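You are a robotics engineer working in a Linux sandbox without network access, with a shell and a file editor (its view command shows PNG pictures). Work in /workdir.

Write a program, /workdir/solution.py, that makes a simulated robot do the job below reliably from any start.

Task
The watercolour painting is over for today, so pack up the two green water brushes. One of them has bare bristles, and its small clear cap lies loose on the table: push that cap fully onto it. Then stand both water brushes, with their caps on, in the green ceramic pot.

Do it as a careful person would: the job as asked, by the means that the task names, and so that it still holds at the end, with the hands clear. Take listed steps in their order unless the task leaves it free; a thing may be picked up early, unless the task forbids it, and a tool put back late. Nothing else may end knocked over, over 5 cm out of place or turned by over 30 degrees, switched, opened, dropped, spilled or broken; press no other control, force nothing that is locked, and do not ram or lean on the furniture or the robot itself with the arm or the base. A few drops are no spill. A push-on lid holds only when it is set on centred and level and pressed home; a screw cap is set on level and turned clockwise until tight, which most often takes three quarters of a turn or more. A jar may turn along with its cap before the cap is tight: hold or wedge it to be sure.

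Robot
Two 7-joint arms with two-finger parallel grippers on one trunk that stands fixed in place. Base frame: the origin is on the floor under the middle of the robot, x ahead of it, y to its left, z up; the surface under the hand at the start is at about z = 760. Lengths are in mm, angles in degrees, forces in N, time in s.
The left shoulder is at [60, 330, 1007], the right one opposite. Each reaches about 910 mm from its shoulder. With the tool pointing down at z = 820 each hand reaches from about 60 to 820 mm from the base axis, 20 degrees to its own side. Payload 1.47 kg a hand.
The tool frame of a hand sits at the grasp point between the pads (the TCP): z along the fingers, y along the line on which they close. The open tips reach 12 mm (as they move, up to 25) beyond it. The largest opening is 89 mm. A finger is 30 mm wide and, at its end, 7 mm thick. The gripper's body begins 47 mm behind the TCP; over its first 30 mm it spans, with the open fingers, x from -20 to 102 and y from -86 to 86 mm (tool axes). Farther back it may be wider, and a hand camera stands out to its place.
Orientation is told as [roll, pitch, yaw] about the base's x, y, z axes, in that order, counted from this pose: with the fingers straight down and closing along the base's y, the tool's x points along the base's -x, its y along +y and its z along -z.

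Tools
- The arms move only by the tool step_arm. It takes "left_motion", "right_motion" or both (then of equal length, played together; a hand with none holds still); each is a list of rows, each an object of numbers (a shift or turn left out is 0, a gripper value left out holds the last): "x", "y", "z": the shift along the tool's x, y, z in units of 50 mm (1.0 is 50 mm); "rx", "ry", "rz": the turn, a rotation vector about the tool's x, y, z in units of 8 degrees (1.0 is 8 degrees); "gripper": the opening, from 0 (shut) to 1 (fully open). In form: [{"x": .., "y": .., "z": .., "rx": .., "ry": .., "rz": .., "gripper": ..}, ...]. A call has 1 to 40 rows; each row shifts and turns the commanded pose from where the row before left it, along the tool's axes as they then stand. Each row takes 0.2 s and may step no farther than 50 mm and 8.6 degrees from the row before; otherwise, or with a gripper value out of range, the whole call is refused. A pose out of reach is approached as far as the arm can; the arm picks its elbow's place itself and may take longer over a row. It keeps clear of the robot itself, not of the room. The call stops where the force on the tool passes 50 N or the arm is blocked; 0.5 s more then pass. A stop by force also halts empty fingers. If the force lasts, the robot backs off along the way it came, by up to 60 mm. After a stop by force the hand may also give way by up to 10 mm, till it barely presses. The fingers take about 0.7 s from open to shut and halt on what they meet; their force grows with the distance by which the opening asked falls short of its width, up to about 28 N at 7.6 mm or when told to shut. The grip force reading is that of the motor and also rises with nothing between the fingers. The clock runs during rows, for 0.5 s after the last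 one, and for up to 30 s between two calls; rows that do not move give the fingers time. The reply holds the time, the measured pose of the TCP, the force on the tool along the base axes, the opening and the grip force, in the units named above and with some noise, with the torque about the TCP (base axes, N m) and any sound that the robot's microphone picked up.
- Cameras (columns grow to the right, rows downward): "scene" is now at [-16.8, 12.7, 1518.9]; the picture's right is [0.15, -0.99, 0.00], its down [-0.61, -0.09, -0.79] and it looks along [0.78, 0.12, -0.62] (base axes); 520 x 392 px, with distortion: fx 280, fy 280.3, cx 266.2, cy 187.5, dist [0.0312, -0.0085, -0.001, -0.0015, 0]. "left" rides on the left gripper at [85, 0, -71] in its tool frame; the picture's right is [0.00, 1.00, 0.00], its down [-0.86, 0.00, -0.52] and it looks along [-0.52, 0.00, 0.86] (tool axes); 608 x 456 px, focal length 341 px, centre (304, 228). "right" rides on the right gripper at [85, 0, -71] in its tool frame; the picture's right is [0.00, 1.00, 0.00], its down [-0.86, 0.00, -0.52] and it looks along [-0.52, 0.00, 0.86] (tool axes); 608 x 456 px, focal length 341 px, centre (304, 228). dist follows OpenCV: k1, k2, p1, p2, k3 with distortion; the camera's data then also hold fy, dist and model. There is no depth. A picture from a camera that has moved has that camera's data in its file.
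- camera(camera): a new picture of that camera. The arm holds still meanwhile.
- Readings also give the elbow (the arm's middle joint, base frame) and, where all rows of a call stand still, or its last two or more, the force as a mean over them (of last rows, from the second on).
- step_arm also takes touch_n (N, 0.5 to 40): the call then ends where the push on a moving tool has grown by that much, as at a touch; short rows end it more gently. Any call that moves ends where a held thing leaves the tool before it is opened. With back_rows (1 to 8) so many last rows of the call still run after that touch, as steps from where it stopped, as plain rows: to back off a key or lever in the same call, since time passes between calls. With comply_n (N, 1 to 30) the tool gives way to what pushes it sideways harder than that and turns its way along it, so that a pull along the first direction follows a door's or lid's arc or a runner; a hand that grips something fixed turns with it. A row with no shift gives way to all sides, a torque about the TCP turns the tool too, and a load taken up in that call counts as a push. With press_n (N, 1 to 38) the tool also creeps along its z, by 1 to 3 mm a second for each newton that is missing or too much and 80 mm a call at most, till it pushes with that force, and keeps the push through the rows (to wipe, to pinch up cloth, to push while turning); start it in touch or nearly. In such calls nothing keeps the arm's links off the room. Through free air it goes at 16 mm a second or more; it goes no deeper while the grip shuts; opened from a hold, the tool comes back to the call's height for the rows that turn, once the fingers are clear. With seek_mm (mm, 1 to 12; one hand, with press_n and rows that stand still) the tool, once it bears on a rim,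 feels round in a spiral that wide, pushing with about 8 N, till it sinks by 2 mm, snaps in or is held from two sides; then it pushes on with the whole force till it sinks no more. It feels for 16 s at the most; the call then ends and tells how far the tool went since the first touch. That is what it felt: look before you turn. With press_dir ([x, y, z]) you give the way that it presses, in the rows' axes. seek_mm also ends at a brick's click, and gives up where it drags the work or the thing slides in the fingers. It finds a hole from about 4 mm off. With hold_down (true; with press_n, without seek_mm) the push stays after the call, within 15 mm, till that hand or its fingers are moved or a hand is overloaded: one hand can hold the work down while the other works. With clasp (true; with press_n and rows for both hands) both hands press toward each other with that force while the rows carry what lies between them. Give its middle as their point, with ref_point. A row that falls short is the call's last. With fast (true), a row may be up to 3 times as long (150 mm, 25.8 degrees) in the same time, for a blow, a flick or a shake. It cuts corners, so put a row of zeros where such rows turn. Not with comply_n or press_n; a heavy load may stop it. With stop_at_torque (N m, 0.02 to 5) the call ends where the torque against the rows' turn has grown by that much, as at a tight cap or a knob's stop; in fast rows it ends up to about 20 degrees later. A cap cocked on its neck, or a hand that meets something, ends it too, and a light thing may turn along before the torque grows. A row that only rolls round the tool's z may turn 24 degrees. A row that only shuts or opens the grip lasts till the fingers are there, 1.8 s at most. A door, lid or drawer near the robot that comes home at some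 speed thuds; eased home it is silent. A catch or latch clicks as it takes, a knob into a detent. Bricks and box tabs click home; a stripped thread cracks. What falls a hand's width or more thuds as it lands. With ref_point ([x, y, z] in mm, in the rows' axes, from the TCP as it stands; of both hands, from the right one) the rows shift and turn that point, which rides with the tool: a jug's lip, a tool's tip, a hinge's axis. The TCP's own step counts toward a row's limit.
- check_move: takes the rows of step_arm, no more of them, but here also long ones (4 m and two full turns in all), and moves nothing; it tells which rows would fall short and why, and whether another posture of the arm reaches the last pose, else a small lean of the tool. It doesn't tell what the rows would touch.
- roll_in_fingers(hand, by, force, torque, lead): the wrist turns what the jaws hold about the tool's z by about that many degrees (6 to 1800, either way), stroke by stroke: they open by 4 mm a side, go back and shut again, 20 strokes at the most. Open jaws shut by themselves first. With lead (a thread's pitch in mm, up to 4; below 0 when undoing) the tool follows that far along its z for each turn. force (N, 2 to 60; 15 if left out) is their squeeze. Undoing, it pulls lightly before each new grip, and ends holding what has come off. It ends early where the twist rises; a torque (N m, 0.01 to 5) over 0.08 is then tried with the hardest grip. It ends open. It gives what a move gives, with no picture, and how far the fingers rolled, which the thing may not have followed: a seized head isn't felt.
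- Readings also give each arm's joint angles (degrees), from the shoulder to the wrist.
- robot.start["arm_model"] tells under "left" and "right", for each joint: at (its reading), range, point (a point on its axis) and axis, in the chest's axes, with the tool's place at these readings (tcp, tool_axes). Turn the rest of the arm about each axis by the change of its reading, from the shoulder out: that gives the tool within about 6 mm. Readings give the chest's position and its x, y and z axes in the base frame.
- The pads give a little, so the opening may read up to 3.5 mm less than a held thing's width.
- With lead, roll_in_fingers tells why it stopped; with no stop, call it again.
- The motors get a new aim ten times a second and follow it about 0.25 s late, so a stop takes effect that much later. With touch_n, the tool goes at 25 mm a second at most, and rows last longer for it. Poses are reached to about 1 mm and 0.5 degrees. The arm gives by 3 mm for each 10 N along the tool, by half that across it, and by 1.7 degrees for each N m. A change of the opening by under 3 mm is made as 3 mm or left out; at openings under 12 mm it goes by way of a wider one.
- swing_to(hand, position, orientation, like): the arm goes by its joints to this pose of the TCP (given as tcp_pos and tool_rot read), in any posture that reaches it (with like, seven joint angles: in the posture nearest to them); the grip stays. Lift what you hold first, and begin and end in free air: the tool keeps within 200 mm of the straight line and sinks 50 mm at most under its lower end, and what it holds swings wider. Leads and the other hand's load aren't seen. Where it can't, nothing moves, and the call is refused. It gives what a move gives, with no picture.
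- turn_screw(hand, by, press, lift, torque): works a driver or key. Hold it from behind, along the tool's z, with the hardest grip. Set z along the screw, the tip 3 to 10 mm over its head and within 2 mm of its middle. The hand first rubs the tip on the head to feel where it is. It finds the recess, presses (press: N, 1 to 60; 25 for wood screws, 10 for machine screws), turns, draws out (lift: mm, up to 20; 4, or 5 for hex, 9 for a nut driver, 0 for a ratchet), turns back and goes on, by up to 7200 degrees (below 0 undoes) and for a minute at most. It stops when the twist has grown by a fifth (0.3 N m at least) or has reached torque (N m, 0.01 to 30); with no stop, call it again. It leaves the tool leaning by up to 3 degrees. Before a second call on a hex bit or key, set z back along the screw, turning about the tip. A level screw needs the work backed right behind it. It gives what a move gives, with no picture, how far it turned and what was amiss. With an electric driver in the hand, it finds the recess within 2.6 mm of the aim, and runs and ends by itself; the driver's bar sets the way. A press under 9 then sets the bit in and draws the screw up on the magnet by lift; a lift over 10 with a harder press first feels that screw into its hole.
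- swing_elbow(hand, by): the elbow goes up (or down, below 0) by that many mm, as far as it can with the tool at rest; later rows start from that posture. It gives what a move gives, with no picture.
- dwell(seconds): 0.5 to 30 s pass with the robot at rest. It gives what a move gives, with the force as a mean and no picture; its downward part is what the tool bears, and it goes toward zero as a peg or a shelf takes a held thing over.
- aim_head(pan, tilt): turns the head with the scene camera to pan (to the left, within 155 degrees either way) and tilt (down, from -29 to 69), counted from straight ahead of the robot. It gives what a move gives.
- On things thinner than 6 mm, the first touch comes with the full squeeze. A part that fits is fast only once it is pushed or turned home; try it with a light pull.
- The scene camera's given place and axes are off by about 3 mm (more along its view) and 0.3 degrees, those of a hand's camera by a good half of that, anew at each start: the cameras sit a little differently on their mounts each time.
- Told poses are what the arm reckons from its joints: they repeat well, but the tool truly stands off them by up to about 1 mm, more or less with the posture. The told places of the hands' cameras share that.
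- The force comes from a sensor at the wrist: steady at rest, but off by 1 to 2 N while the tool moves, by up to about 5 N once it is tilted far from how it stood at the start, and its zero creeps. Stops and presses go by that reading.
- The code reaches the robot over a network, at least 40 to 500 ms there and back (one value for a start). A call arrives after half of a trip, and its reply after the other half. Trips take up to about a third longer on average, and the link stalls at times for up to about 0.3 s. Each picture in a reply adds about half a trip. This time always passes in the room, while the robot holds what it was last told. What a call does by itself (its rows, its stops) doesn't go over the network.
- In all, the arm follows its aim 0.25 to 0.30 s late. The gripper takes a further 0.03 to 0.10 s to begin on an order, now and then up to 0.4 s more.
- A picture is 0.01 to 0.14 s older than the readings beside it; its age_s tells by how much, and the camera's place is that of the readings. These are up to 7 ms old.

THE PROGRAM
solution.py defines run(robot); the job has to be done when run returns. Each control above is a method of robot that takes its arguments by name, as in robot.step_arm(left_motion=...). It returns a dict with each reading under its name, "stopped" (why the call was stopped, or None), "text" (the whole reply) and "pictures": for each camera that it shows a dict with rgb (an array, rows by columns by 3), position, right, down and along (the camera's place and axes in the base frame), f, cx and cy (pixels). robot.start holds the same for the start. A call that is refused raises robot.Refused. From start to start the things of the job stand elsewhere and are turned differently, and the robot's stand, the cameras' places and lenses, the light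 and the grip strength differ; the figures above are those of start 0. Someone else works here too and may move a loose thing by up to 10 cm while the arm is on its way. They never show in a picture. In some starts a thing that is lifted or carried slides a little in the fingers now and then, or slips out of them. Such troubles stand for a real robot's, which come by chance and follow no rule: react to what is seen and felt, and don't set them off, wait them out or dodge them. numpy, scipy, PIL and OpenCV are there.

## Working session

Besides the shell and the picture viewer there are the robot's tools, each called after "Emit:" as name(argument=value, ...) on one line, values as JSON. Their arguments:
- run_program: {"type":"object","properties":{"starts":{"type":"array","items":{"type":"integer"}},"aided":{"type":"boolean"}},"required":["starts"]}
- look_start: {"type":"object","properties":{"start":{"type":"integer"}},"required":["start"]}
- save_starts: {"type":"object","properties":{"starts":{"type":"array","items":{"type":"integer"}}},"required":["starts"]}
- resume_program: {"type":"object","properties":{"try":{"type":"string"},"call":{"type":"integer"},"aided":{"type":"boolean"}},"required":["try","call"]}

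Start 0 reads:
time: 0.0
left_tcp_pos: [418.2, 198.5, 1036.4]
left_tool_rot: [0.0, 0.0, 0.0]
left_wrist_force: [0.0, 0.0, 0.0]
left_moment: [0.0, 0.0, 0.0]
left_gripper_width: 88.7
left_grasp_force: 0.1
left_joint angles: [38.6, -19.7, -15.8, 124.5, -5.4, 74.6, -154.9]
left_elbow: [29.0, 373.0, 1300.0]
right_tcp_pos: [449.4, -668.9, 1028.0]
right_tool_rot: [0.0, 0.0, 0.0]
right_wrist_force: [0.0, 0.0, 0.0]
right_moment: [0.0, 0.0, 0.0]
right_gripper_width: 88.7
right_grasp_force: 0.0
right_joint angles: [-26.8, 7.6, -15.3, 98.1, 2.0, 74.6, 137.5]
right_elbow: [133.2, -382.1, 1291.1]
chest position: [-0.0, 0.1, 1007.1]
chest axes: [[1.0, -0.0002, 0.0], [0.0002, 1.0, 0.0], [0.0, 0.0, 1.0]]
head pan, tilt: [8.5, 38.2]
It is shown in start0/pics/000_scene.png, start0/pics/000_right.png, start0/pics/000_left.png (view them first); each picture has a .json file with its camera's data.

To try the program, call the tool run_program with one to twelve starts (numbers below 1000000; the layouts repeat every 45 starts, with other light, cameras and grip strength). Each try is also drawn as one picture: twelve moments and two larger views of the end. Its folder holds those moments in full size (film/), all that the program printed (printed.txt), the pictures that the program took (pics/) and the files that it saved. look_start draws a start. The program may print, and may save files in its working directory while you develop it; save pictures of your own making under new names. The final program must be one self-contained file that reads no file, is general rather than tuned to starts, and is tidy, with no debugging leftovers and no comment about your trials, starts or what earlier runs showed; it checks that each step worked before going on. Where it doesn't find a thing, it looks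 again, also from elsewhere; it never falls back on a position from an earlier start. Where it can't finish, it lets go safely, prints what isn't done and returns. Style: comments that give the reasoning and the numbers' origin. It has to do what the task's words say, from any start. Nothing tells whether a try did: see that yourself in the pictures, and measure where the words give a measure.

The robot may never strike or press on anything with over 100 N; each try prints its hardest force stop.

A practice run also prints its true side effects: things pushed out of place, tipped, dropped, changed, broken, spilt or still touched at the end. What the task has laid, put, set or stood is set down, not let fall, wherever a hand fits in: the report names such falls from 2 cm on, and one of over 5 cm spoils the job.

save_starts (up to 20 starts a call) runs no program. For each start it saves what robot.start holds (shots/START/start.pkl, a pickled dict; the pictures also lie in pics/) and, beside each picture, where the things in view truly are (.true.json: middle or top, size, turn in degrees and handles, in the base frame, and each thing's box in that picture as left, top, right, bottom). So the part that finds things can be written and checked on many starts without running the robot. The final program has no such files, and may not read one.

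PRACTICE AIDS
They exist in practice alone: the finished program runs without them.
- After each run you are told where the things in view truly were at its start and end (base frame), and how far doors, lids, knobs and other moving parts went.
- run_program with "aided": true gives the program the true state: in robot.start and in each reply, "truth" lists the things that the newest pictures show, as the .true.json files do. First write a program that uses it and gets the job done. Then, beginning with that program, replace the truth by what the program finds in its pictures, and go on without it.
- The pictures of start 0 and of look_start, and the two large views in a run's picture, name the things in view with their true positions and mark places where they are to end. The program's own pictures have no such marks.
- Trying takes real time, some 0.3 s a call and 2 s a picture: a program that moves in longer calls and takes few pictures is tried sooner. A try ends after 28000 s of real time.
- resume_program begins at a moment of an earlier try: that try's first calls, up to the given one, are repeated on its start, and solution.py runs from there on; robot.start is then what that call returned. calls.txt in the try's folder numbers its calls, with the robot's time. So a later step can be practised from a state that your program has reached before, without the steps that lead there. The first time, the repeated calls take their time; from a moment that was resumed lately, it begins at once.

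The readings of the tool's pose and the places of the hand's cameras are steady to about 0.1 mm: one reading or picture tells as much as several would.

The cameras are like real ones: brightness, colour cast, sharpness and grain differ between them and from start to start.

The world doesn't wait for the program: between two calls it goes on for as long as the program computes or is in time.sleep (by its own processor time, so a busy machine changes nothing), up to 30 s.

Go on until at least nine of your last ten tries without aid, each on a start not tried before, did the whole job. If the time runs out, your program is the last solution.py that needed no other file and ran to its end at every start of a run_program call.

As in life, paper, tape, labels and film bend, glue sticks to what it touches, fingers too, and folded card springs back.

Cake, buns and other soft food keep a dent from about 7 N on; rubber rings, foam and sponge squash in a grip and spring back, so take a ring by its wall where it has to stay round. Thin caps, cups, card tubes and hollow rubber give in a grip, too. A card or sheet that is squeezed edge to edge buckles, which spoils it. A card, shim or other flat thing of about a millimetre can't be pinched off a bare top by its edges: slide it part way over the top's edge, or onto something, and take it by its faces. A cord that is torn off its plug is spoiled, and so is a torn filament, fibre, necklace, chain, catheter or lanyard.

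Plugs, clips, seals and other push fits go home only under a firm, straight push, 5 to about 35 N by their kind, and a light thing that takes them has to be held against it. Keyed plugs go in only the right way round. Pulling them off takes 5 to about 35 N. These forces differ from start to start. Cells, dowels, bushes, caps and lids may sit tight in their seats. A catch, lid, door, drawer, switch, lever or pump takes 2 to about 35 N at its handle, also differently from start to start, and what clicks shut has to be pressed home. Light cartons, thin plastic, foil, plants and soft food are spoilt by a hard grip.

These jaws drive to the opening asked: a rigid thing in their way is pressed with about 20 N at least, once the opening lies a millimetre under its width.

```bash
cd /workdir; ls -laR . | head -50; cat start0/pics/*.json; nproc; free -g; python3 -V; pip list 2>/dev/null
```

```text
.:
total 16
drwxr-xr-x  4 agent agent 4096 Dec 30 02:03 .
drwxr-xr-x 22 root  root  4096 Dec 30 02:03 ..
drwxr-xr-x  2 agent agent 4096 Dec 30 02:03 pics
drwxr-xr-x  3 agent agent 4096 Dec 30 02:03 start0

./pics:
total 8
drwxr-xr-x 2 agent agent 4096 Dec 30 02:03 .
drwxr-xr-x 4 agent agent 4096 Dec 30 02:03 ..

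./start0:
total 12
drwxr-xr-x 3 agent agent 4096 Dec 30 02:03 .
drwxr-xr-x 4 agent agent 4096 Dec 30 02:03 ..
drwxr-xr-x 2 agent agent 4096 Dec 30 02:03 pics

./start0/pics:
total 1116
drwxr-xr-x 2 agent agent   4096 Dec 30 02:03 .
drwxr-xr-x 3 agent agent   4096 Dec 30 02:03 ..
-rw-r--r-- 1 agent agent    194 Jan  1  1970 000_left.json
-rw-r--r-- 1 agent agent 448537 Jan  1  1970 000_left.png
-rw-r--r-- 1 agent agent    195 Jan  1  1970 000_right.json
-rw-r--r-- 1 agent agent 363679 Jan  1  1970 000_right.png
-rw-r--r-- 1 agent agent    272 Jan  1  1970 000_scene.json
-rw-r--r-- 1 agent agent 305640 Jan  1  1970 000_scene.png
{"position": [332.4, 197.8, 1106.2], "right": [-0.0005, 1.0, -0.001], "down": [0.8567, 0.0009, 0.5157], "along": [0.5157, -0.0006, -0.8567], "f": 340.9, "cx": 304.0, "cy": 228.0, "age_s": 0.021}{"position": [364.6, -669.0, 1097.8], "right": [0.0006, 1.0, -0.0013], "down": [0.8562, 0.0002, 0.5166], "along": [0.5166, -0.0014, -0.8562], "f": 340.9, "cx": 304.0, "cy": 228.0, "age_s": 0.041}{"position": [-16.8, 12.7, 1518.9], "right": [0.148, -0.989, 0.0], "down": [-0.6123, -0.0916, -0.7853], "along": [0.7767, 0.1162, -0.6191], "f": 280.0, "cx": 266.2, "cy": 187.5, "fy": 280.3, "dist": [0.0312, -0.0085, -0.001, -0.0015, 0], "model": "radial", "age_s": 0.021}2
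               total        used        free      shared  buff/cache   available
Mem:               3           0           3           0           0           3
Swap:              0           0           0
Python 3.13.15
```

View /workdir/start0/pics/000_scene.png

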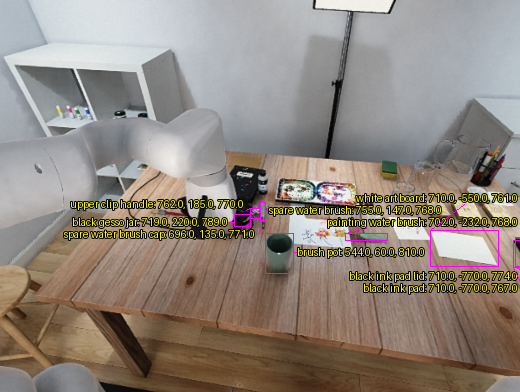

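View /workdir/start0/pics/000_right.png

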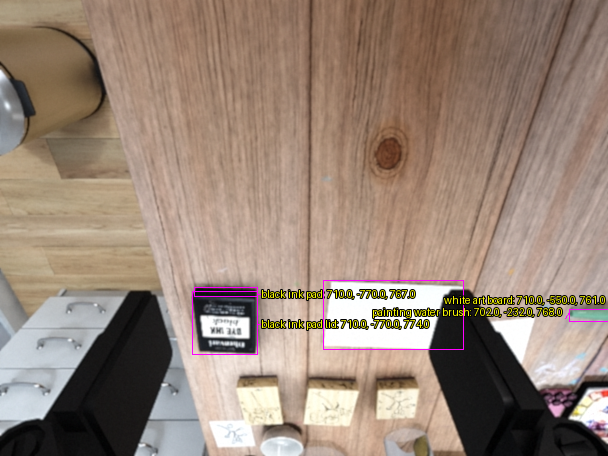

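View /workdir/start0/pics/000_left.png

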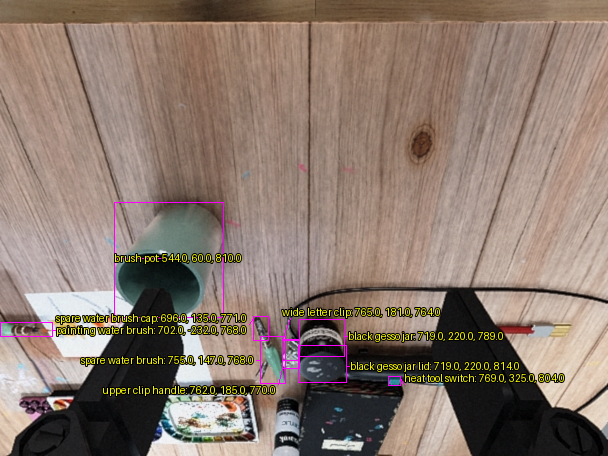

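Emit:
save_starts(starts=[0,1,2,3,4,5,6,7,8,9,10,11,12,13,14,15,16,17,18,19])

```text
shots/0: start.pkl, pics/000_scene.true.json, pics/000_right.true.json, pics/000_left.true.json
shots/1: start.pkl, pics/000_scene.true.json, pics/000_right.true.json, pics/000_left.true.json
shots/2: start.pkl, pics/000_scene.true.json, pics/000_right.true.json, pics/000_left.true.json
shots/3: start.pkl, pics/000_scene.true.json, pics/000_right.true.json, pics/000_left.true.json
shots/4: start.pkl, pics/000_scene.true.json, pics/000_right.true.json, pics/000_left.true.json
shots/5: start.pkl, pics/000_scene.true.json, pics/000_right.true.json, pics/000_left.true.json
shots/6: start.pkl, pics/000_scene.true.json, pics/000_right.true.json, pics/000_left.true.json
shots/7: start.pkl, pics/000_scene.true.json, pics/000_right.true.json, pics/000_left.true.json
shots/8: start.pkl, pics/000_scene.true.json, pics/000_right.true.json, pics/000_left.true.json
shots/9: start.pkl, pics/000_scene.true.json, pics/000_right.true.json, pics/000_left.true.json
shots/10: start.pkl, pics/000_scene.true.json, pics/000_right.true.json, pics/000_left.true.json
shots/11: start.pkl, pics/000_scene.true.json, pics/000_right.true.json, pics/000_left.true.json
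shots/12: start.pkl, pics/000_scene.true.json, pics/000_right.true.json, pics/000_left.true.json
shots/13: start.pkl, pics/000_scene.true.json, pics/000_right.true.json, pics/000_left.true.json
shots/14: start.pkl, pics/000_scene.true.json, pics/000_right.true.json, pics/000_left.true.json
shots/15: start.pkl, pics/000_scene.true.json, pics/000_right.true.json, pics/000_left.true.json
shots/16: start.pkl, pics/000_scene.true.json, pics/000_right.true.json, pics/000_left.true.json
shots/17: start.pkl, pics/000_scene.true.json, pics/000_right.true.json, pics/000_left.true.json
shots/18: start.pkl, pics/000_scene.true.json, pics/000_right.true.json, pics/000_left.true.json
shots/19: start.pkl, pics/000_scene.true.json, pics/000_right.true.json, pics/000_left.true.json
```

Emit:
look_start(start=1)

```text
time: 0.0
left_tcp_pos: [412.7, 209.9, 1041.3]
left_tool_rot: [0.1, 0.1, -0.1]
left_wrist_force: [0.0, 0.0, 0.0]
left_moment: [0.0, 0.0, 0.0]
left_gripper_width: 88.8
left_grasp_force: 0.1
left_joint angles: [37.9, -21.6, -16.0, 125.1, -6.1, 75.9, -155.6]
left_elbow: [21.0, 378.8, 1298.0]
right_tcp_pos: [492.1, -159.0, 978.4]
right_tool_rot: [0.0, -0.1, 0.0]
right_wrist_force: [0.0, 0.0, 0.0]
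right_moment: [0.0, 0.0, 0.0]
right_gripper_width: 88.8
right_grasp_force: 0.0
right_joint angles: [15.8, -1.3, 5.8, 116.6, 0.1, 64.6, -158.5]
right_elbow: [102.1, -312.8, 1300.9]
chest position: [-0.1, 0.1, 1006.8]
chest axes: [[1.0, -0.0002, 0.0], [0.0002, 1.0, 0.0], [0.0, 0.0, 1.0]]
head pan, tilt: [-3.0, 56.1]
pictures: runs/002_start1/pics/000_scene.png, runs/002_start1/pics/000_right.png, runs/002_start1/pics/000_left.png
```

```bash
cd /workdir; ls shots/0 shots/0/pics; for c in scene left right; do cat shots/0/pics/000_$c.true.json; echo; done; python3 -c "
import pickle
s=pickle.load(open('shots/0/start.pkl','rb'))
for k,v in s.items():
    if k!='pictures': print(k,repr(v))
for k,v in s['pictures'].items(): print(k,{a:b for a,b in v.items() if a!='rgb'})
"; python3 -c "
import numpy,scipy,cv2,PIL;print(numpy.__version__,scipy.__version__,cv2.__version__,PIL.__version__)"; python3 -c "import torch"; python3 -c "import sklearn";python3 -c "import matplotlib"; which gcc g++ cc
```

```text
shots/0:
pics
start.pkl

shots/0/pics:
000_left.json
000_left.png
000_left.true.json
000_right.json
000_right.png
000_right.true.json
000_scene.json
000_scene.png
000_scene.true.json
{"time_s": 0.0, "things": [{"name": "painting water brush", "centre": [702.0, -232.0, 768.0], "size": [20.0, 16.0, 148.0], "yaw": -179.0, "tilt": 87, "foot_top_z": [756.0, 780.0], "box": [345, 233, 387, 240]}, {"name": "spare water brush", "centre": [755.0, 147.0, 768.0], "size": [20.0, 16.0, 148.0], "yaw": -79.0, "tilt": 87, "foot_top_z": [756.0, 780.0], "box": [260, 202, 265, 221]}, {"name": "brush pot", "centre": [544.0, 60.0, 810.0], "size": [84.0, 82.0, 100.0], "yaw": 80.0, "tilt": 0, "foot_top_z": [760.0, 860.0], "box": [265, 233, 293, 273]}, {"name": "black gesso jar lid", "centre": [719.0,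 220.0, 814.0], "size": [62.0, 62.0, 12.0], "yaw": 5.0, "tilt": 0, "foot_top_z": [808.0, 820.0]}, {"name": "black ink pad lid", "centre": [710.0, -770.0, 774.0], "size": [80.0, 105.0, 10.0], "yaw": -94.0, "tilt": 0, "foot_top_z": [769.0, 779.0], "box": [515, 237, 542, 266]}, {"name": "black ink pad", "centre": [710.0, -770.0, 767.0], "size": [80.0, 105.0, 14.0], "yaw": -94.0, "tilt": 0, "foot_top_z": [760.0, 774.0], "box": [513, 240, 542, 267]}, {"name": "spare water brush cap", "centre": [696.0, 135.0, 771.0], "size": [13.0, 13.0, 38.0], "yaw": -79.0, "tilt": 87, "foot_top_z": [764.0, 779.0], "box": [261, 220, 265, 229]}, {"name": "white art board", "centre": [710.0, -550.0, 761.0], "size": [120.0, 170.0, 3.0], "yaw": -3.0, "tilt": 0, "foot_top_z": [760.0, 763.0], "box": [430, 230, 498, 266]}, {"name": "black gesso jar", "centre": [719.0, 220.0, 789.0], "size": [60.0, 60.0, 58.0], "yaw": 5.0, "tilt": 0, "foot_top_z": [760.0, 818.0], "box": [234, 214, 250, 226]}, {"name": "upper clip handle", "centre": [762.0, 185.0, 770.0], "moves": "turns", "axis": [0.78, 0.62, 0.0], "pivot": [761.0, 185.0, 766.0], "now": -0.0, "shut_open": [0.0, 24.0], "box": [250, 208, 260, 218]}, {"name": "heat tool switch", "centre": [769.0, 325.0, 804.0], "moves": "slides", "axis": [0.07, 1.0, 0.0], "now": 0.0, "shut_open": [0.0, 8.0]}, {"name": "wide letter clip", "centre": [765.0, 181.0, 764.0], "size": [61.0, 40.0, 10.0], "yaw": -142.0, "tilt": 3, "foot_top_z": [758.0, 770.0]}]}
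{"time_s": 0.0, "things": [{"name": "painting water brush", "centre": [702.0, -232.0, 768.0], "size": [20.0, 16.0, 148.0], "yaw": -179.0, "tilt": 87, "foot_top_z": [756.0, 780.0], "box": [0, 322, 52, 336]}, {"name": "spare water brush", "centre": [755.0, 147.0, 768.0], "size": [20.0, 16.0, 148.0], "yaw": -79.0, "tilt": 87, "foot_top_z": [756.0, 780.0], "box": [260, 336, 285, 383]}, {"name": "brush pot", "centre": [544.0, 60.0, 810.0], "size": [84.0, 82.0, 100.0], "yaw": 80.0, "tilt": 0, "foot_top_z": [760.0, 860.0], "box": [114, 202, 223, 317]}, {"name": "black gesso jar lid", "centre": [719.0, 220.0, 814.0], "size": [62.0, 62.0, 12.0], "yaw": 5.0, "tilt": 0, "foot_top_z": [808.0, 820.0], "box": [298, 345, 346, 382]}, {"name": "black ink pad lid", "centre": [710.0, -770.0, 774.0], "size": [80.0, 105.0, 10.0], "yaw": -94.0, "tilt": 0, "foot_top_z": [769.0, 779.0]}, {"name": "black ink pad", "centre": [710.0, -770.0, 767.0], "size": [80.0, 105.0, 14.0], "yaw": -94.0, "tilt": 0, "foot_top_z": [760.0, 774.0]}, {"name": "spare water brush cap", "centre": [696.0, 135.0, 771.0], "size": [13.0, 13.0, 38.0], "yaw": -79.0, "tilt": 87, "foot_top_z": [764.0, 779.0], "box": [253, 316, 268, 340]}, {"name": "white art board", "centre": [710.0, -550.0, 761.0], "size": [120.0, 170.0, 3.0], "yaw": -3.0, "tilt": 0, "foot_top_z": [760.0, 763.0]}, {"name": "black gesso jar", "centre": [719.0, 220.0, 789.0], "size": [60.0, 60.0, 58.0], "yaw": 5.0, "tilt": 0, "foot_top_z": [760.0, 818.0], "box": [299, 319, 344, 356]}, {"name": "upper clip handle", "centre": [762.0, 185.0, 770.0], "moves": "turns", "axis": [0.78, 0.62, 0.0], "pivot": [761.0, 185.0, 766.0], "now": -0.0, "shut_open": [0.0, 24.0], "box": [282, 340, 299, 368]}, {"name": "heat tool switch", "centre": [769.0, 325.0, 804.0], "moves":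 "slides", "axis": [0.07, 1.0, 0.0], "now": 0.0, "shut_open": [0.0, 8.0], "box": [388, 376, 400, 385]}, {"name": "wide letter clip", "centre": [765.0, 181.0, 764.0], "size": [61.0, 40.0, 10.0], "yaw": -142.0, "tilt": 3, "foot_top_z": [758.0, 770.0], "box": [282, 339, 299, 360]}]}
{"time_s": 0.0, "things": [{"name": "painting water brush", "centre": [702.0, -232.0, 768.0], "size": [20.0, 16.0, 148.0], "yaw": -179.0, "tilt": 87, "foot_top_z": [756.0, 780.0], "box": [569, 309, 608, 321]}, {"name": "spare water brush", "centre": [755.0, 147.0, 768.0], "size": [20.0, 16.0, 148.0], "yaw": -79.0, "tilt": 87, "foot_top_z": [756.0, 780.0]}, {"name": "brush pot", "centre": [544.0, 60.0, 810.0], "size": [84.0, 82.0, 100.0], "yaw": 80.0, "tilt": 0, "foot_top_z": [760.0, 860.0]}, {"name": "black gesso jar lid", "centre": [719.0, 220.0, 814.0], "size": [62.0, 62.0, 12.0], "yaw": 5.0, "tilt": 0, "foot_top_z": [808.0, 820.0]}, {"name": "black ink pad lid", "centre": [710.0, -770.0, 774.0], "size": [80.0, 105.0, 10.0], "yaw": -94.0, "tilt": 0, "foot_top_z": [769.0, 779.0], "box": [192, 291, 257, 354]}, {"name": "black ink pad", "centre": [710.0, -770.0, 767.0], "size": [80.0, 105.0, 14.0], "yaw": -94.0, "tilt": 0, "foot_top_z": [760.0, 774.0], "box": [194, 287, 257, 296]}, {"name": "spare water brush cap", "centre": [696.0, 135.0, 771.0], "size": [13.0, 13.0, 38.0], "yaw": -79.0, "tilt": 87, "foot_top_z": [764.0, 779.0]}, {"name": "white art board", "centre": [710.0, -550.0, 761.0], "size": [120.0, 170.0, 3.0], "yaw": -3.0, "tilt": 0, "foot_top_z": [760.0, 763.0], "box": [323, 280, 463, 349]}, {"name": "black gesso jar", "centre": [719.0, 220.0, 789.0], "size": [60.0, 60.0, 58.0], "yaw": 5.0, "tilt": 0, "foot_top_z": [760.0, 818.0]}, {"name": "upper clip handle", "centre": [762.0, 185.0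, 770.0], "moves": "turns", "axis": [0.78, 0.62, 0.0], "pivot": [761.0, 185.0, 766.0], "now": -0.0, "shut_open": [0.0, 24.0]}, {"name": "heat tool switch", "centre": [769.0, 325.0, 804.0], "moves": "slides", "axis": [0.07, 1.0, 0.0], "now": 0.0, "shut_open": [0.0, 8.0]}, {"name": "wide letter clip", "centre": [765.0, 181.0, 764.0], "size": [61.0, 40.0, 10.0], "yaw": -142.0, "tilt": 3, "foot_top_z": [758.0, 770.0]}]}
stopped None
text 'time: 0.0\nleft_tcp_pos: [418.2, 198.5, 1036.4]\nleft_tool_rot: [0.0, 0.0, 0.0]\nleft_wrist_force: [0.0, 0.0, 0.0]\nleft_moment: [0.0, 0.0, 0.0]\nleft_gripper_width: 88.7\nleft_grasp_force: 0.1\nleft_joint angles: [38.6, -19.7, -15.8, 124.5, -5.4, 74.6, -154.9]\nleft_elbow: [29.0, 373.0, 1300.0]\nright_tcp_pos: [449.4, -668.9, 1028.0]\nright_tool_rot: [0.0, 0.0, 0.0]\nright_wrist_force: [0.0, 0.0, 0.0]\nright_moment: [0.0, 0.0, 0.0]\nright_gripper_width: 88.7\nright_grasp_force: 0.0\nright_joint angles: [-26.8, 7.6, -15.3, 98.1, 2.0, 74.6, 137.5]\nright_elbow: [133.2, -382.1, 1291.1]\nchest position: [-0.0, 0.1, 1007.1]\nchest axes: [[1.0, -0.0002, 0.0], [0.0002, 1.0, 0.0], [0.0, 0.0, 1.0]]\nhead pan, tilt: [8.5, 38.2]'
time 0.0
left_tcp_pos [418.2, 198.5, 1036.4]
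left_tool_rot [0.0, 0.0, 0.0]
left_wrist_force [0.0, 0.0, 0.0]
left_moment [0.0, 0.0, 0.0]
left_gripper_width 88.7
left_grasp_force 0.1
left_joint angles [38.6, -19.7, -15.8, 124.5, -5.4, 74.6, -154.9]
left_elbow [29.0, 373.0, 1300.0]
right_tcp_pos [449.4, -668.9, 1028.0]
right_tool_rot [0.0, 0.0, 0.0]
right_wrist_force [0.0, 0.0, 0.0]
right_moment [0.0, 0.0, 0.0]
right_gripper_width 88.7
right_grasp_force 0.0
right_joint angles [-26.8, 7.6, -15.3, 98.1, 2.0, 74.6, 137.5]
right_elbow [133.2, -382.1, 1291.1]
chest position [-0.0, 0.1, 1007.1]
chest axes [[1.0, -0.0002, 0.0], [0.0002, 1.0, 0.0], [0.0, 0.0, 1.0]]
head pan, tilt [8.5, 38.2]
arm_model {'left': {'at': [38.56, -19.71, -15.76, 124.49, -5.44, 74.64, -154.85], 'range': [[-175.0, 175.0], [-116.0, 118.0], [-175.0, 175.0], [-3.0, 181.0], [-175.0, 175.0], [-95.0, 178.0], [-175.0, 175.0]], 'point': [[60.0, 330.0, 0.0], [60.0, 330.0, 0.0], [-17.3, 391.6, 275.8], [28.8, 373.1, 292.9], [349.4, 230.8, 276.3], [349.4, 230.8, 276.3], [418.2, 198.5, 179.2]], 'axis': [[0.0, 0.0, -1.0], [0.6234, 0.7819, 0.0], [0.2637, -0.2102, -0.9414], [0.4, 0.9119, -0.0916], [-0.8728, 0.4095, 0.2656], [0.4247, 0.9053, -0.0002], [0.0008, -0.0002, 1.0]], 'slides': [False, False, False, False, False, False, False], 'tcp': [418.0, 198.5, 29.4], 'tool_axes': [[-1.0, -0.0003, 0.0008], [-0.0003, 1.0, 0.0002], [-0.0008, 0.0002, -1.0]]}, 'right': {'at': [-26.78, 7.56, -15.3, 98.07, 2.04, 74.61, 137.52], 'range': [[-175.0, 175.0], [-116.0, 118.0], [-175.0, 175.0], [-3.0, 181.0], [-175.0, 175.0], [-95.0, 178.0], [-175.0, 175.0]], 'point': [[60.0, -330.0, 0.0], [60.0, -330.0, 0.0], [94.4, -347.4, 290.5], [133.0, -382.4, 283.8], [393.5, -617.3, 267.8], [393.5, -617.3, 267.8], [449.5, -668.7, 170.8]], 'axis': [[0.0, 0.0, 1.0], [0.4505, 0.8928, 0.0], [0.1175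, -0.0593, 0.9913], [0.6682, 0.7432, -0.0347], [0.7109, -0.6515, -0.2648], [0.6755, 0.7373, -0.0004], [0.0002, -0.0007, -1.0]], 'slides': [False, False, False, False, False, False, False], 'tcp': [449.6, -668.8, 21.0], 'tool_axes': [[-1.0, 0.0004, -0.0002], [0.0004, 1.0, -0.0007], [0.0002, -0.0007, -1.0]]}}
scene {'position': array([ -16.8,   12.7, 1518.9]), 'right': array([ 0.148, -0.989,  0.   ]), 'down': array([-0.6123, -0.0916, -0.7853]), 'along': array([ 0.7767,  0.1162, -0.6191]), 'f': 280.0, 'cx': 266.2, 'cy': 187.5, 'fy': 280.3, 'dist': array([ 0.0312, -0.0085, -0.001 , -0.0015,  0.    ]), 'model': 'radial', 'age_s': 0.021}
right {'position': array([ 364.6, -669. , 1097.8]), 'right': array([ 6.0e-04,  1.0e+00, -1.3e-03]), 'down': array([8.562e-01, 2.000e-04, 5.166e-01]), 'along': array([ 0.5166, -0.0014, -0.8562]), 'f': 340.9, 'cx': 304.0, 'cy': 228.0, 'age_s': 0.041}
left {'position': array([ 332.4,  197.8, 1106.2]), 'right': array([-5.e-04,  1.e+00, -1.e-03]), 'down': array([0.8567, 0.0009, 0.5157]), 'along': array([ 5.157e-01, -6.000e-04, -8.567e-01]), 'f': 340.9, 'cx': 304.0, 'cy': 228.0, 'age_s': 0.021}
2.3.5 1.16.1 4.12.0 12.3.0Traceback (most recent call last):
  File "<string>", line 1, in <module>
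    import torch
ModuleNotFoundError: No module named 'torch'
Traceback (most recent call last):
  File "<string>", line 1, in <module>
    import sklearn
ModuleNotFoundError: No module named 'sklearn'
Traceback (most recent call last):
  File "<string>", line 1, in <module>
    import matplotlib
ModuleNotFoundError: No module named 'matplotlib'
which: no gcc in (/usr/local/sbin:/usr/local/bin:/usr/sbin:/usr/bin:/sbin:/bin)
which: no g++ in (/usr/local/sbin:/usr/local/bin:/usr/sbin:/usr/bin:/sbin:/bin)
which: no cc in (/usr/local/sbin:/usr/local/bin:/usr/sbin:/usr/bin:/sbin:/bin)
```

View /workdir/runs/002_start1/pics/000_scene.png

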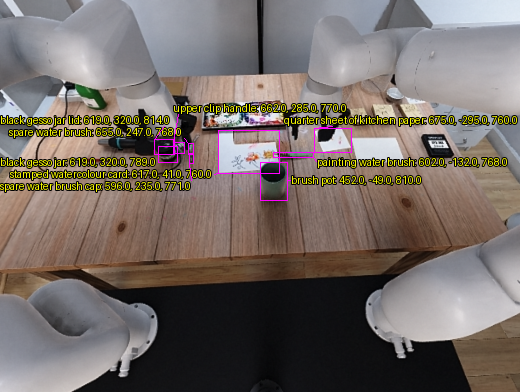

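View /workdir/runs/002_start1/pics/000_right.png

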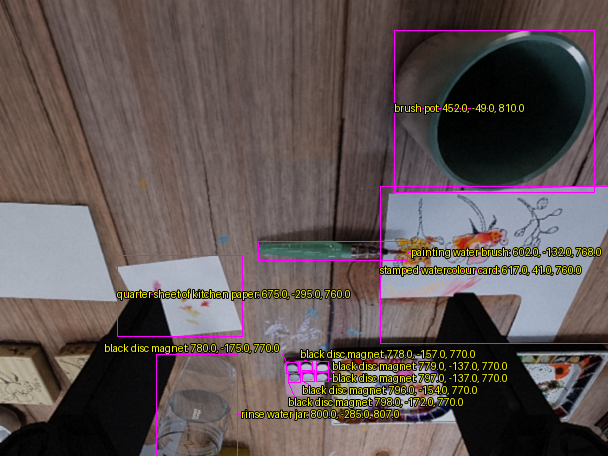

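Emit:
save_starts(starts=[20,21,22,23,24,25,26,27,28,29,30,31,32,33,34,35,36,37,38,39])

```text
shots/20: start.pkl, pics/000_scene.true.json, pics/000_right.true.json, pics/000_left.true.json
shots/21: start.pkl, pics/000_scene.true.json, pics/000_right.true.json, pics/000_left.true.json
shots/22: start.pkl, pics/000_scene.true.json, pics/000_right.true.json, pics/000_left.true.json
shots/23: start.pkl, pics/000_scene.true.json, pics/000_right.true.json, pics/000_left.true.json
shots/24: start.pkl, pics/000_scene.true.json, pics/000_right.true.json, pics/000_left.true.json
shots/25: start.pkl, pics/000_scene.true.json, pics/000_right.true.json, pics/000_left.true.json
shots/26: start.pkl, pics/000_scene.true.json, pics/000_right.true.json, pics/000_left.true.json
shots/27: start.pkl, pics/000_scene.true.json, pics/000_right.true.json, pics/000_left.true.json
shots/28: start.pkl, pics/000_scene.true.json, pics/000_right.true.json, pics/000_left.true.json
shots/29: start.pkl, pics/000_scene.true.json, pics/000_right.true.json, pics/000_left.true.json
shots/30: start.pkl, pics/000_scene.true.json, pics/000_right.true.json, pics/000_left.true.json
shots/31: start.pkl, pics/000_scene.true.json, pics/000_right.true.json, pics/000_left.true.json
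shots/32: start.pkl, pics/000_scene.true.json, pics/000_right.true.json, pics/000_left.true.json
shots/33: start.pkl, pics/000_scene.true.json, pics/000_right.true.json, pics/000_left.true.json
shots/34: start.pkl, pics/000_scene.true.json, pics/000_right.true.json, pics/000_left.true.json
shots/35: start.pkl, pics/000_scene.true.json, pics/000_right.true.json, pics/000_left.true.json
shots/36: start.pkl, pics/000_scene.true.json, pics/000_right.true.json, pics/000_left.true.json
shots/37: start.pkl, pics/000_scene.true.json, pics/000_right.true.json, pics/000_left.true.json
shots/38: start.pkl, pics/000_scene.true.json, pics/000_right.true.json, pics/000_left.true.json
shots/39: start.pkl, pics/000_scene.true.json, pics/000_right.true.json, pics/000_left.true.json
```

Emit:
save_starts(starts=[40,41,42,43,44])

```text
shots/40: start.pkl, pics/000_scene.true.json, pics/000_right.true.json, pics/000_left.true.json
shots/41: start.pkl, pics/000_scene.true.json, pics/000_right.true.json, pics/000_left.true.json
shots/42: start.pkl, pics/000_scene.true.json, pics/000_right.true.json, pics/000_left.true.json
shots/43: start.pkl, pics/000_scene.true.json, pics/000_right.true.json, pics/000_left.true.json
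shots/44: start.pkl, pics/000_scene.true.json, pics/000_right.true.json, pics/000_left.true.json
```

```bash
cd /workdir; cat > list.py <<'E'
import json,pickle,collections
names=collections.Counter()
for s in range(45):
    d={}
    for c in ['scene','left','right']:
        for t in json.load(open(f'shots/{s}/pics/000_{c}.true.json'))['things']: d[t['name']]=t
    st=pickle.load(open(f'shots/{s}/start.pkl','rb'))
    names.update(d.keys())
    o=f"{s:2d} "
    for n in d:
        if 'brush' in n:
            t=d[n]; o+=f"| {n.replace('water brush','')} {[int(v) for v in t['centre']]} {t.get('yaw'):.0f} {t.get('tilt')} "
    print(o)
    print('     ',st['left_tcp_pos'],st['right_tcp_pos'],st['head pan, tilt'], st['pictures']['scene']['f'],st['pictures']['left']['f'],st['pictures']['left']['rgb'].shape)
print(names)
E
python3 list.py
```

```text
 0 | painting  [702, -232, 768] -179 87 | spare  [755, 147, 768] -79 87 | brush pot [544, 60, 810] 80 0 | spare  cap [696, 135, 771] -79 87 
      [418.2, 198.5, 1036.4] [449.4, -668.9, 1028.0] [8.5, 38.2] 280.0 340.9 (456, 608, 3)
 1 | painting  [602, -132, 768] -179 87 | spare  [655, 247, 768] -79 87 | brush pot [452, -49, 810] 114 0 | spare  cap [596, 235, 771] -79 87 
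      [412.7, 209.9, 1041.3] [492.1, -159.0, 978.4] [-3.0, 56.1] 261.3 340.9 (456, 608, 3)
 2 | painting  [702, -132, 768] -179 87 | spare  [755, 247, 768] -79 87 | brush pot [560, 11, 810] 89 0 | spare  cap [696, 235, 771] -79 87 
      [402.3, 229.2, 1065.9] [477.4, -633.3, 1017.6] [12.9, 41.4] 252.6 340.9 (456, 608, 3)
 3 | painting  [602, -132, 768] -179 87 | brush pot [391, 206, 810] -25 0 | spare  [655, 247, 768] -79 87 | spare  cap [596, 235, 771] -79 87 | painting  cap [700, 230, 765] -112 93 | flat gesso brush [609, 584, 765] -2 91 
      [431.9, 314.1, 1018.2] [382.9, -83.7, 1057.8] [14.5, 50.9] 250.8 340.9 (456, 608, 3)
 4 | painting  [652, -132, 768] -179 87 | spare  [705, 247, 768] -79 87 | brush pot [514, 195, 810] 81 0 | spare  cap [646, 235, 771] -79 87 | painting  cap [750, 230, 765] -112 93 
      [441.5, 255.8, 1015.5] [401.5, -539.5, 1074.4] [-4.3, 40.2] 224.2 340.9 (456, 608, 3)
 5 | painting  [652, -182, 768] -179 87 | brush pot [566, -180, 810] -19 0 | spare  [705, 197, 768] -79 87 | spare  cap [646, 185, 771] -79 87 
      [370.8, 127.2, 1074.3] [434.8, -159.3, 1054.7] [-10.9, 37.7] 246.6 340.9 (456, 608, 3)
 6 | painting  [652, -182, 768] -179 87 | spare  [705, 197, 768] -79 87 | brush pot [451, 119, 810] 34 0 | spare  cap [646, 185, 771] -79 87 
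      [399.3, 234.3, 1088.0] [452.7, -95.1, 1027.6] [-7.0, 47.9] 240.0 340.9 (456, 608, 3)
 7 | painting  [652, -182, 768] -179 87 | spare  [705, 197, 768] -79 87 | brush pot [332, 180, 810] -97 0 | spare  cap [646, 185, 771] -79 87 | flat gesso brush [659, 534, 765] -2 91 | painting  cap [750, 180, 765] -112 93 
      [439.4, 313.1, 1003.7] [441.3, -138.7, 1013.8] [0.2, 51.0] 211.8 340.9 (456, 608, 3)
 8 | painting  [652, -132, 768] -179 87 | spare  [705, 247, 768] -79 87 | brush pot [468, 126, 810] 57 0 | spare  cap [646, 235, 771] -79 87 | painting  cap [750, 230, 765] -112 93 
      [461.5, 258.5, 1025.8] [455.9, -83.9, 999.5] [-7.7, 59.0] 218.4 340.9 (456, 608, 3)
 9 | painting  [602, -182, 768] -179 87 | spare  [655, 197, 768] -79 87 | brush pot [278, 157, 810] -128 0 | spare  cap [596, 185, 771] -79 87 | painting  cap [700, 180, 765] -112 93 
      [415.6, 204.1, 1048.6] [390.6, -555.3, 1070.1] [11.0, 58.3] 240.1 340.9 (456, 608, 3)
10 | painting  [602, -132, 768] -179 87 | spare  [655, 247, 768] -79 87 | brush pot [496, 199, 810] -166 0 | spare  cap [596, 235, 771] -79 87 
      [358.0, 292.9, 1088.2] [504.6, -592.9, 978.8] [5.5, 53.0] 240.1 340.9 (456, 608, 3)
11 | painting  [652, -232, 768] -179 87 | spare  [705, 147, 768] -79 87 | brush pot [549, 51, 810] -138 0 | spare  cap [646, 135, 771] -79 87 | painting  cap [750, 130, 765] -112 93 
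      [433.2, 163.2, 1053.0] [449.2, -668.9, 1016.0] [-21.5, 39.1] 210.9 340.9 (456, 608, 3)
12 | painting  [702, -132, 768] -179 87 | spare  [755, 247, 768] -79 87 | brush pot [429, 124, 810] 52 0 | spare  cap [696, 235, 771] -79 87 
      [400.1, 232.0, 1064.1] [491.7, -612.9, 997.8] [-12.2, 54.7] 229.0 340.9 (456, 608, 3)
13 | painting  [652, -232, 768] -179 87 | brush pot [585, -58, 810] 116 1 | spare  [705, 147, 768] -79 87 | spare  cap [646, 135, 771] -79 87 | painting  cap [750, 130, 765] -112 93 | flat gesso brush [659, 484, 765] -2 91 
      [494.3, 201.3, 995.4] [434.0, -160.9, 1020.9] [10.9, 35.6] 219.6 340.9 (456, 608, 3)
14 | painting  [602, -232, 768] -179 87 | brush pot [345, 256, 810] -15 0 | spare  [655, 147, 768] -79 87 | spare  cap [596, 135, 771] -79 87 | painting  cap [700, 130, 765] -112 93 
      [441.4, 236.1, 1001.4] [478.7, -631.7, 984.0] [-13.6, 62.4] 226.0 340.9 (456, 608, 3)
15 | painting  [652, -182, 768] -179 87 | spare  [705, 197, 768] -79 87 | brush pot [396, 114, 810] 59 0 | spare  cap [646, 185, 771] -79 87 
      [396.2, 239.8, 1038.4] [383.6, -566.0, 1071.7] [1.7, 45.0] 209.9 340.9 (456, 608, 3)
16 | painting  [702, -132, 768] -179 87 | spare  [755, 247, 768] -79 87 | brush pot [638, 156, 810] -173 0 
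      [370.5, 277.4, 1087.8] [394.5, -549.9, 1067.9] [12.8, 35.3] 203.1 340.9 (456, 608, 3)
17 | painting  [702, -232, 768] -179 87 | spare  [755, 147, 768] -79 87 | brush pot [600, 53, 810] -161 0 | spare  cap [696, 135, 771] -79 87 
      [426.6, 179.9, 1071.1] [449.1, -669.3, 1022.2] [8.7, 52.4] 221.8 340.9 (456, 608, 3)
18 | painting  [702, -232, 768] -179 87 | spare  [755, 147, 768] -79 87 | brush pot [421, -63, 810] 6 0 | spare  cap [696, 135, 771] -79 87 
      [431.6, 166.2, 1024.9] [404.8, -224.7, 1029.4] [3.8, 48.1] 236.0 340.9 (456, 608, 3)
19 | painting  [652, -132, 768] -179 87 | brush pot [345, 250, 810] -67 0 | spare  [705, 247, 768] -79 87 | spare  cap [646, 235, 771] -79 87 
      [387.7, 252.9, 1056.8] [490.2, -86.1, 1004.2] [0.0, 63.2] 206.5 340.9 (456, 608, 3)
20 | painting  [702, -132, 768] -179 87 | spare  [755, 247, 768] -79 87 | brush pot [510, 170, 810] 155 0 | spare  cap [696, 235, 771] -79 87 | painting  cap [800, 230, 765] -112 93 
      [453.4, 274.0, 1003.1] [494.7, -608.8, 981.6] [-1.1, 49.2] 236.2 340.9 (456, 608, 3)
21 | painting  [702, -232, 768] -179 87 | spare  [755, 147, 768] -79 87 | brush pot [520, -218, 810] -178 0 | spare  cap [696, 135, 771] -79 87 
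      [446.7, 120.4, 1030.4] [525.9, -327.3, 994.4] [-8.0, 46.0] 254.2 340.9 (456, 608, 3)
22 | painting  [652, -132, 768] -179 87 | spare  [705, 247, 768] -79 87 | brush pot [328, 218, 810] -132 0 | spare  cap [646, 235, 771] -79 87 | painting  cap [750, 230, 765] -112 93 
      [444.8, 295.5, 1008.5] [460.8, -42.5, 1037.4] [18.8, 59.6] 255.1 340.9 (456, 608, 3)
23 | painting  [652, -232, 768] -179 87 | brush pot [409, 98, 810] 144 0 | spare  [705, 147, 768] -79 87 | spare  cap [646, 135, 771] -79 87 | painting  cap [750, 130, 765] -112 93 
      [417.1, 200.2, 1021.2] [456.0, -661.1, 991.5] [-16.0, 57.7] 207.4 340.9 (456, 608, 3)
24 | painting  [602, -182, 768] -179 87 | spare  [655, 197, 768] -79 87 | brush pot [369, 240, 810] 169 0 | spare  cap [596, 185, 771] -79 87 | painting  cap [700, 180, 765] -112 93 | flat gesso brush [609, 534, 765] -2 91 
      [487.2, 309.1, 1052.8] [454.4, -89.4, 1034.2] [-1.5, 58.5] 270.6 340.9 (456, 608, 3)
25 | painting  [652, -232, 768] -179 87 | spare  [705, 147, 768] -79 87 | brush pot [397, 435, 810] 51 0 | spare  cap [646, 135, 771] -79 87 | painting  cap [750, 130, 765] -112 93 | flat gesso brush [659, 484, 765] -2 91 
      [431.1, 241.2, 1014.0] [458.5, -63.9, 1038.4] [8.8, 46.8] 257.4 340.9 (456, 608, 3)
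26 | painting  [702, -182, 768] -179 87 | spare  [755, 197, 768] -79 87 | brush pot [501, 140, 810] 51 0 | spare  cap [696, 185, 771] -79 87 | flat gesso brush [709, 534, 765] -2 91 | painting  cap [800, 180, 765] -112 93 
      [480.4, 307.1, 1055.6] [476.3, -635.5, 1052.8] [-10.7, 49.4] 270.6 340.9 (456, 608, 3)
27 | painting  [702, -182, 768] -179 87 | spare  [755, 197, 768] -79 87 | brush pot [565, 437, 810] -93 0 | spare  cap [696, 185, 771] -79 87 
      [420.0, 330.1, 1060.3] [500.1, -100.5, 1051.7] [4.1, 57.3] 232.8 340.9 (456, 608, 3)
28 | painting  [702, -132, 768] -179 87 | brush pot [621, 93, 810] 20 0 | spare  [755, 247, 768] -79 87 | spare  cap [696, 235, 771] -79 87 | painting  cap [800, 230, 765] -112 93 | flat gesso brush [709, 584, 765] -2 91 
      [461.3, 334.5, 987.3] [442.8, -134.7, 1057.9] [-4.8, 55.2] 275.3 340.9 (456, 608, 3)
29 | painting  [652, -182, 768] -179 87 | brush pot [422, 258, 810] -166 0 | spare  [705, 197, 768] -79 87 | spare  cap [646, 185, 771] -79 87 | painting  cap [750, 180, 765] -112 93 
      [423.5, 276.5, 1041.3] [394.9, -548.5, 1052.7] [-12.2, 41.9] 209.7 340.9 (456, 608, 3)
30 | painting  [652, -132, 768] -179 87 | spare  [705, 247, 768] -79 87 | brush pot [516, -5, 810] -153 0 | spare  cap [646, 235, 771] -79 87 | painting  cap [750, 230, 765] -112 93 | flat gesso brush [659, 584, 765] -2 91 
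      [546.2, 340.9, 1022.1] [441.6, -139.4, 1014.5] [14.7, 42.5] 269.6 340.9 (456, 608, 3)
31 | painting  [652, -182, 768] -179 87 | spare  [705, 197, 768] -79 87 | brush pot [357, 122, 810] 144 0 | spare  cap [646, 185, 771] -79 87 | painting  cap [750, 180, 765] -112 93 
      [495.3, 229.1, 990.7] [478.2, -632.8, 979.4] [2.6, 58.1] 271.3 340.9 (456, 608, 3)
32 | painting  [602, -232, 768] -179 87 | brush pot [462, 210, 810] 165 0 | spare  [655, 147, 768] -79 87 | spare  cap [596, 135, 771] -79 87 | painting  cap [700, 130, 765] -112 93 
      [412.5, 210.0, 1059.2] [439.7, -145.8, 1061.3] [-8.2, 47.6] 212.7 340.9 (456, 608, 3)
33 | painting  [652, -182, 768] -179 87 | spare  [705, 197, 768] -79 87 | spare  cap [646, 185, 771] -79 87 | brush pot [554, 41, 810] 104 0 | painting  cap [750, 180, 765] -112 93 
      [573.8, 235.3, 991.7] [438.3, -146.4, 1015.4] [4.3, 49.4] 254.5 340.9 (456, 608, 3)
34 | painting  [652, -182, 768] -179 87 | spare  [705, 197, 768] -79 87 | brush pot [495, 280, 810] 11 0 | spare  cap [646, 185, 771] -79 87 
      [390.9, 248.5, 1085.0] [396.1, -546.9, 1083.1] [-12.6, 59.8] 218.6 340.9 (456, 608, 3)
35 | painting  [652, -182, 768] -179 87 | brush pot [392, 326, 810] -21 0 | spare  [705, 197, 768] -79 87 | spare  cap [646, 185, 771] -79 87 
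      [404.0, 226.0, 1087.7] [388.5, -49.5, 1077.1] [10.2, 46.5] 251.3 340.9 (456, 608, 3)
36 | painting  [652, -132, 768] -179 87 | brush pot [407, -63, 810] 85 0 | spare  [705, 247, 768] -79 87 | spare  cap [646, 235, 771] -79 87 | painting  cap [750, 230, 765] -112 93 
      [439.2, 245.9, 1059.6] [444.9, -127.7, 1045.1] [9.6, 57.4] 229.8 340.9 (456, 608, 3)
37 | painting  [652, -232, 768] -179 87 | brush pot [371, 472, 810] -69 0 | spare  [705, 147, 768] -79 87 | flat gesso brush [659, 484, 765] -2 91 | spare  cap [646, 135, 771] -79 87 
      [472.0, 333.9, 1051.8] [444.8, -126.9, 1034.2] [2.1, 54.4] 228.3 340.9 (456, 608, 3)
38 | painting  [602, -182, 768] -179 87 | brush pot [380, 0, 810] 52 0 | spare  [655, 197, 768] -79 87 | spare  cap [596, 185, 771] -79 87 | painting  cap [700, 180, 765] -112 93 
      [465.1, 229.7, 1001.9] [428.2, -174.5, 1016.8] [0.6, 54.4] 206.3 340.9 (456, 608, 3)
39 | painting  [652, -182, 768] -179 87 | brush pot [402, 158, 810] 61 0 | spare  [705, 197, 768] -79 87 | spare  cap [646, 185, 771] -79 87 | painting  cap [750, 180, 765] -112 93 
      [406.8, 220.7, 1025.2] [485.6, -97.7, 1012.5] [9.2, 49.8] 254.5 340.9 (456, 608, 3)
40 | painting  [652, -182, 768] -179 87 | brush pot [435, 373, 810] -74 0 | spare  [705, 197, 768] -79 87 | spare  cap [646, 185, 771] -79 87 | painting  cap [750, 180, 765] -112 93 | flat gesso brush [659, 534, 765] -2 91 
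      [455.8, 278.4, 1016.1] [452.5, -95.3, 1050.4] [-1.7, 55.1] 214.3 340.9 (456, 608, 3)
41 | painting  [652, -182, 768] -179 87 | brush pot [324, 248, 810] -50 0 | spare  [705, 197, 768] -79 87 | spare  cap [646, 185, 771] -79 87 
      [377.5, 268.5, 1065.7] [445.9, -122.8, 1011.0] [-1.4, 61.6] 228.5 340.9 (456, 608, 3)
42 | painting  [652, -232, 768] -179 87 | spare  [705, 147, 768] -79 87 | brush pot [494, 72, 810] -103 0 | spare  cap [646, 135, 771] -79 87 | painting  cap [750, 130, 765] -112 93 
      [408.0, 218.6, 1029.1] [429.5, -172.4, 1075.8] [-4.8, 42.5] 281.7 340.9 (456, 608, 3)
43 | painting  [652, -132, 768] -179 87 | brush pot [393, 169, 810] -56 0 | spare  [705, 247, 768] -79 87 | spare  cap [646, 235, 771] -79 87 | flat gesso brush [659, 584, 765] -2 91 | painting  cap [750, 230, 765] -112 93 
      [456.2, 368.8, 1058.3] [449.2, -112.7, 1048.7] [0.2, 57.2] 243.2 340.9 (456, 608, 3)
44 | painting  [702, -232, 768] -179 87 | spare  [755, 147, 768] -79 87 | brush pot [517, 239, 810] -35 0 | spare  cap [696, 135, 771] -79 87 
      [400.0, 232.6, 1079.9] [470.5, -642.6, 1058.4] [-5.7, 50.0] 216.0 340.9 (456, 608, 3)
Counter({'painting water brush': 45, 'spare water brush': 45, 'brush pot': 45, 'black gesso jar lid': 45, 'spare water brush cap': 44, 'black gesso jar': 44, 'upper clip handle': 38, 'wide letter clip': 33, 'heat tool switch': 32, 'stamped watercolour card': 32, 'heat tool': 28, 'painting water brush cap': 26, 'black ink pad lid': 18, 'white art board': 18, 'black ink pad': 17, 'matte medium cap': 17, 'quarter sheet of kitchen paper': 12, 'flat gesso brush': 11, 'matte medium bottle': 10, 'heat tool cord': 8, 'black disc magnet': 5, 'rinse water jar': 2, 'tulip rubber stamp': 2, 'peony rubber stamp': 2, 'sprig rubber stamp': 1, 'journal cover':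 1, 'art journal': 1})
```

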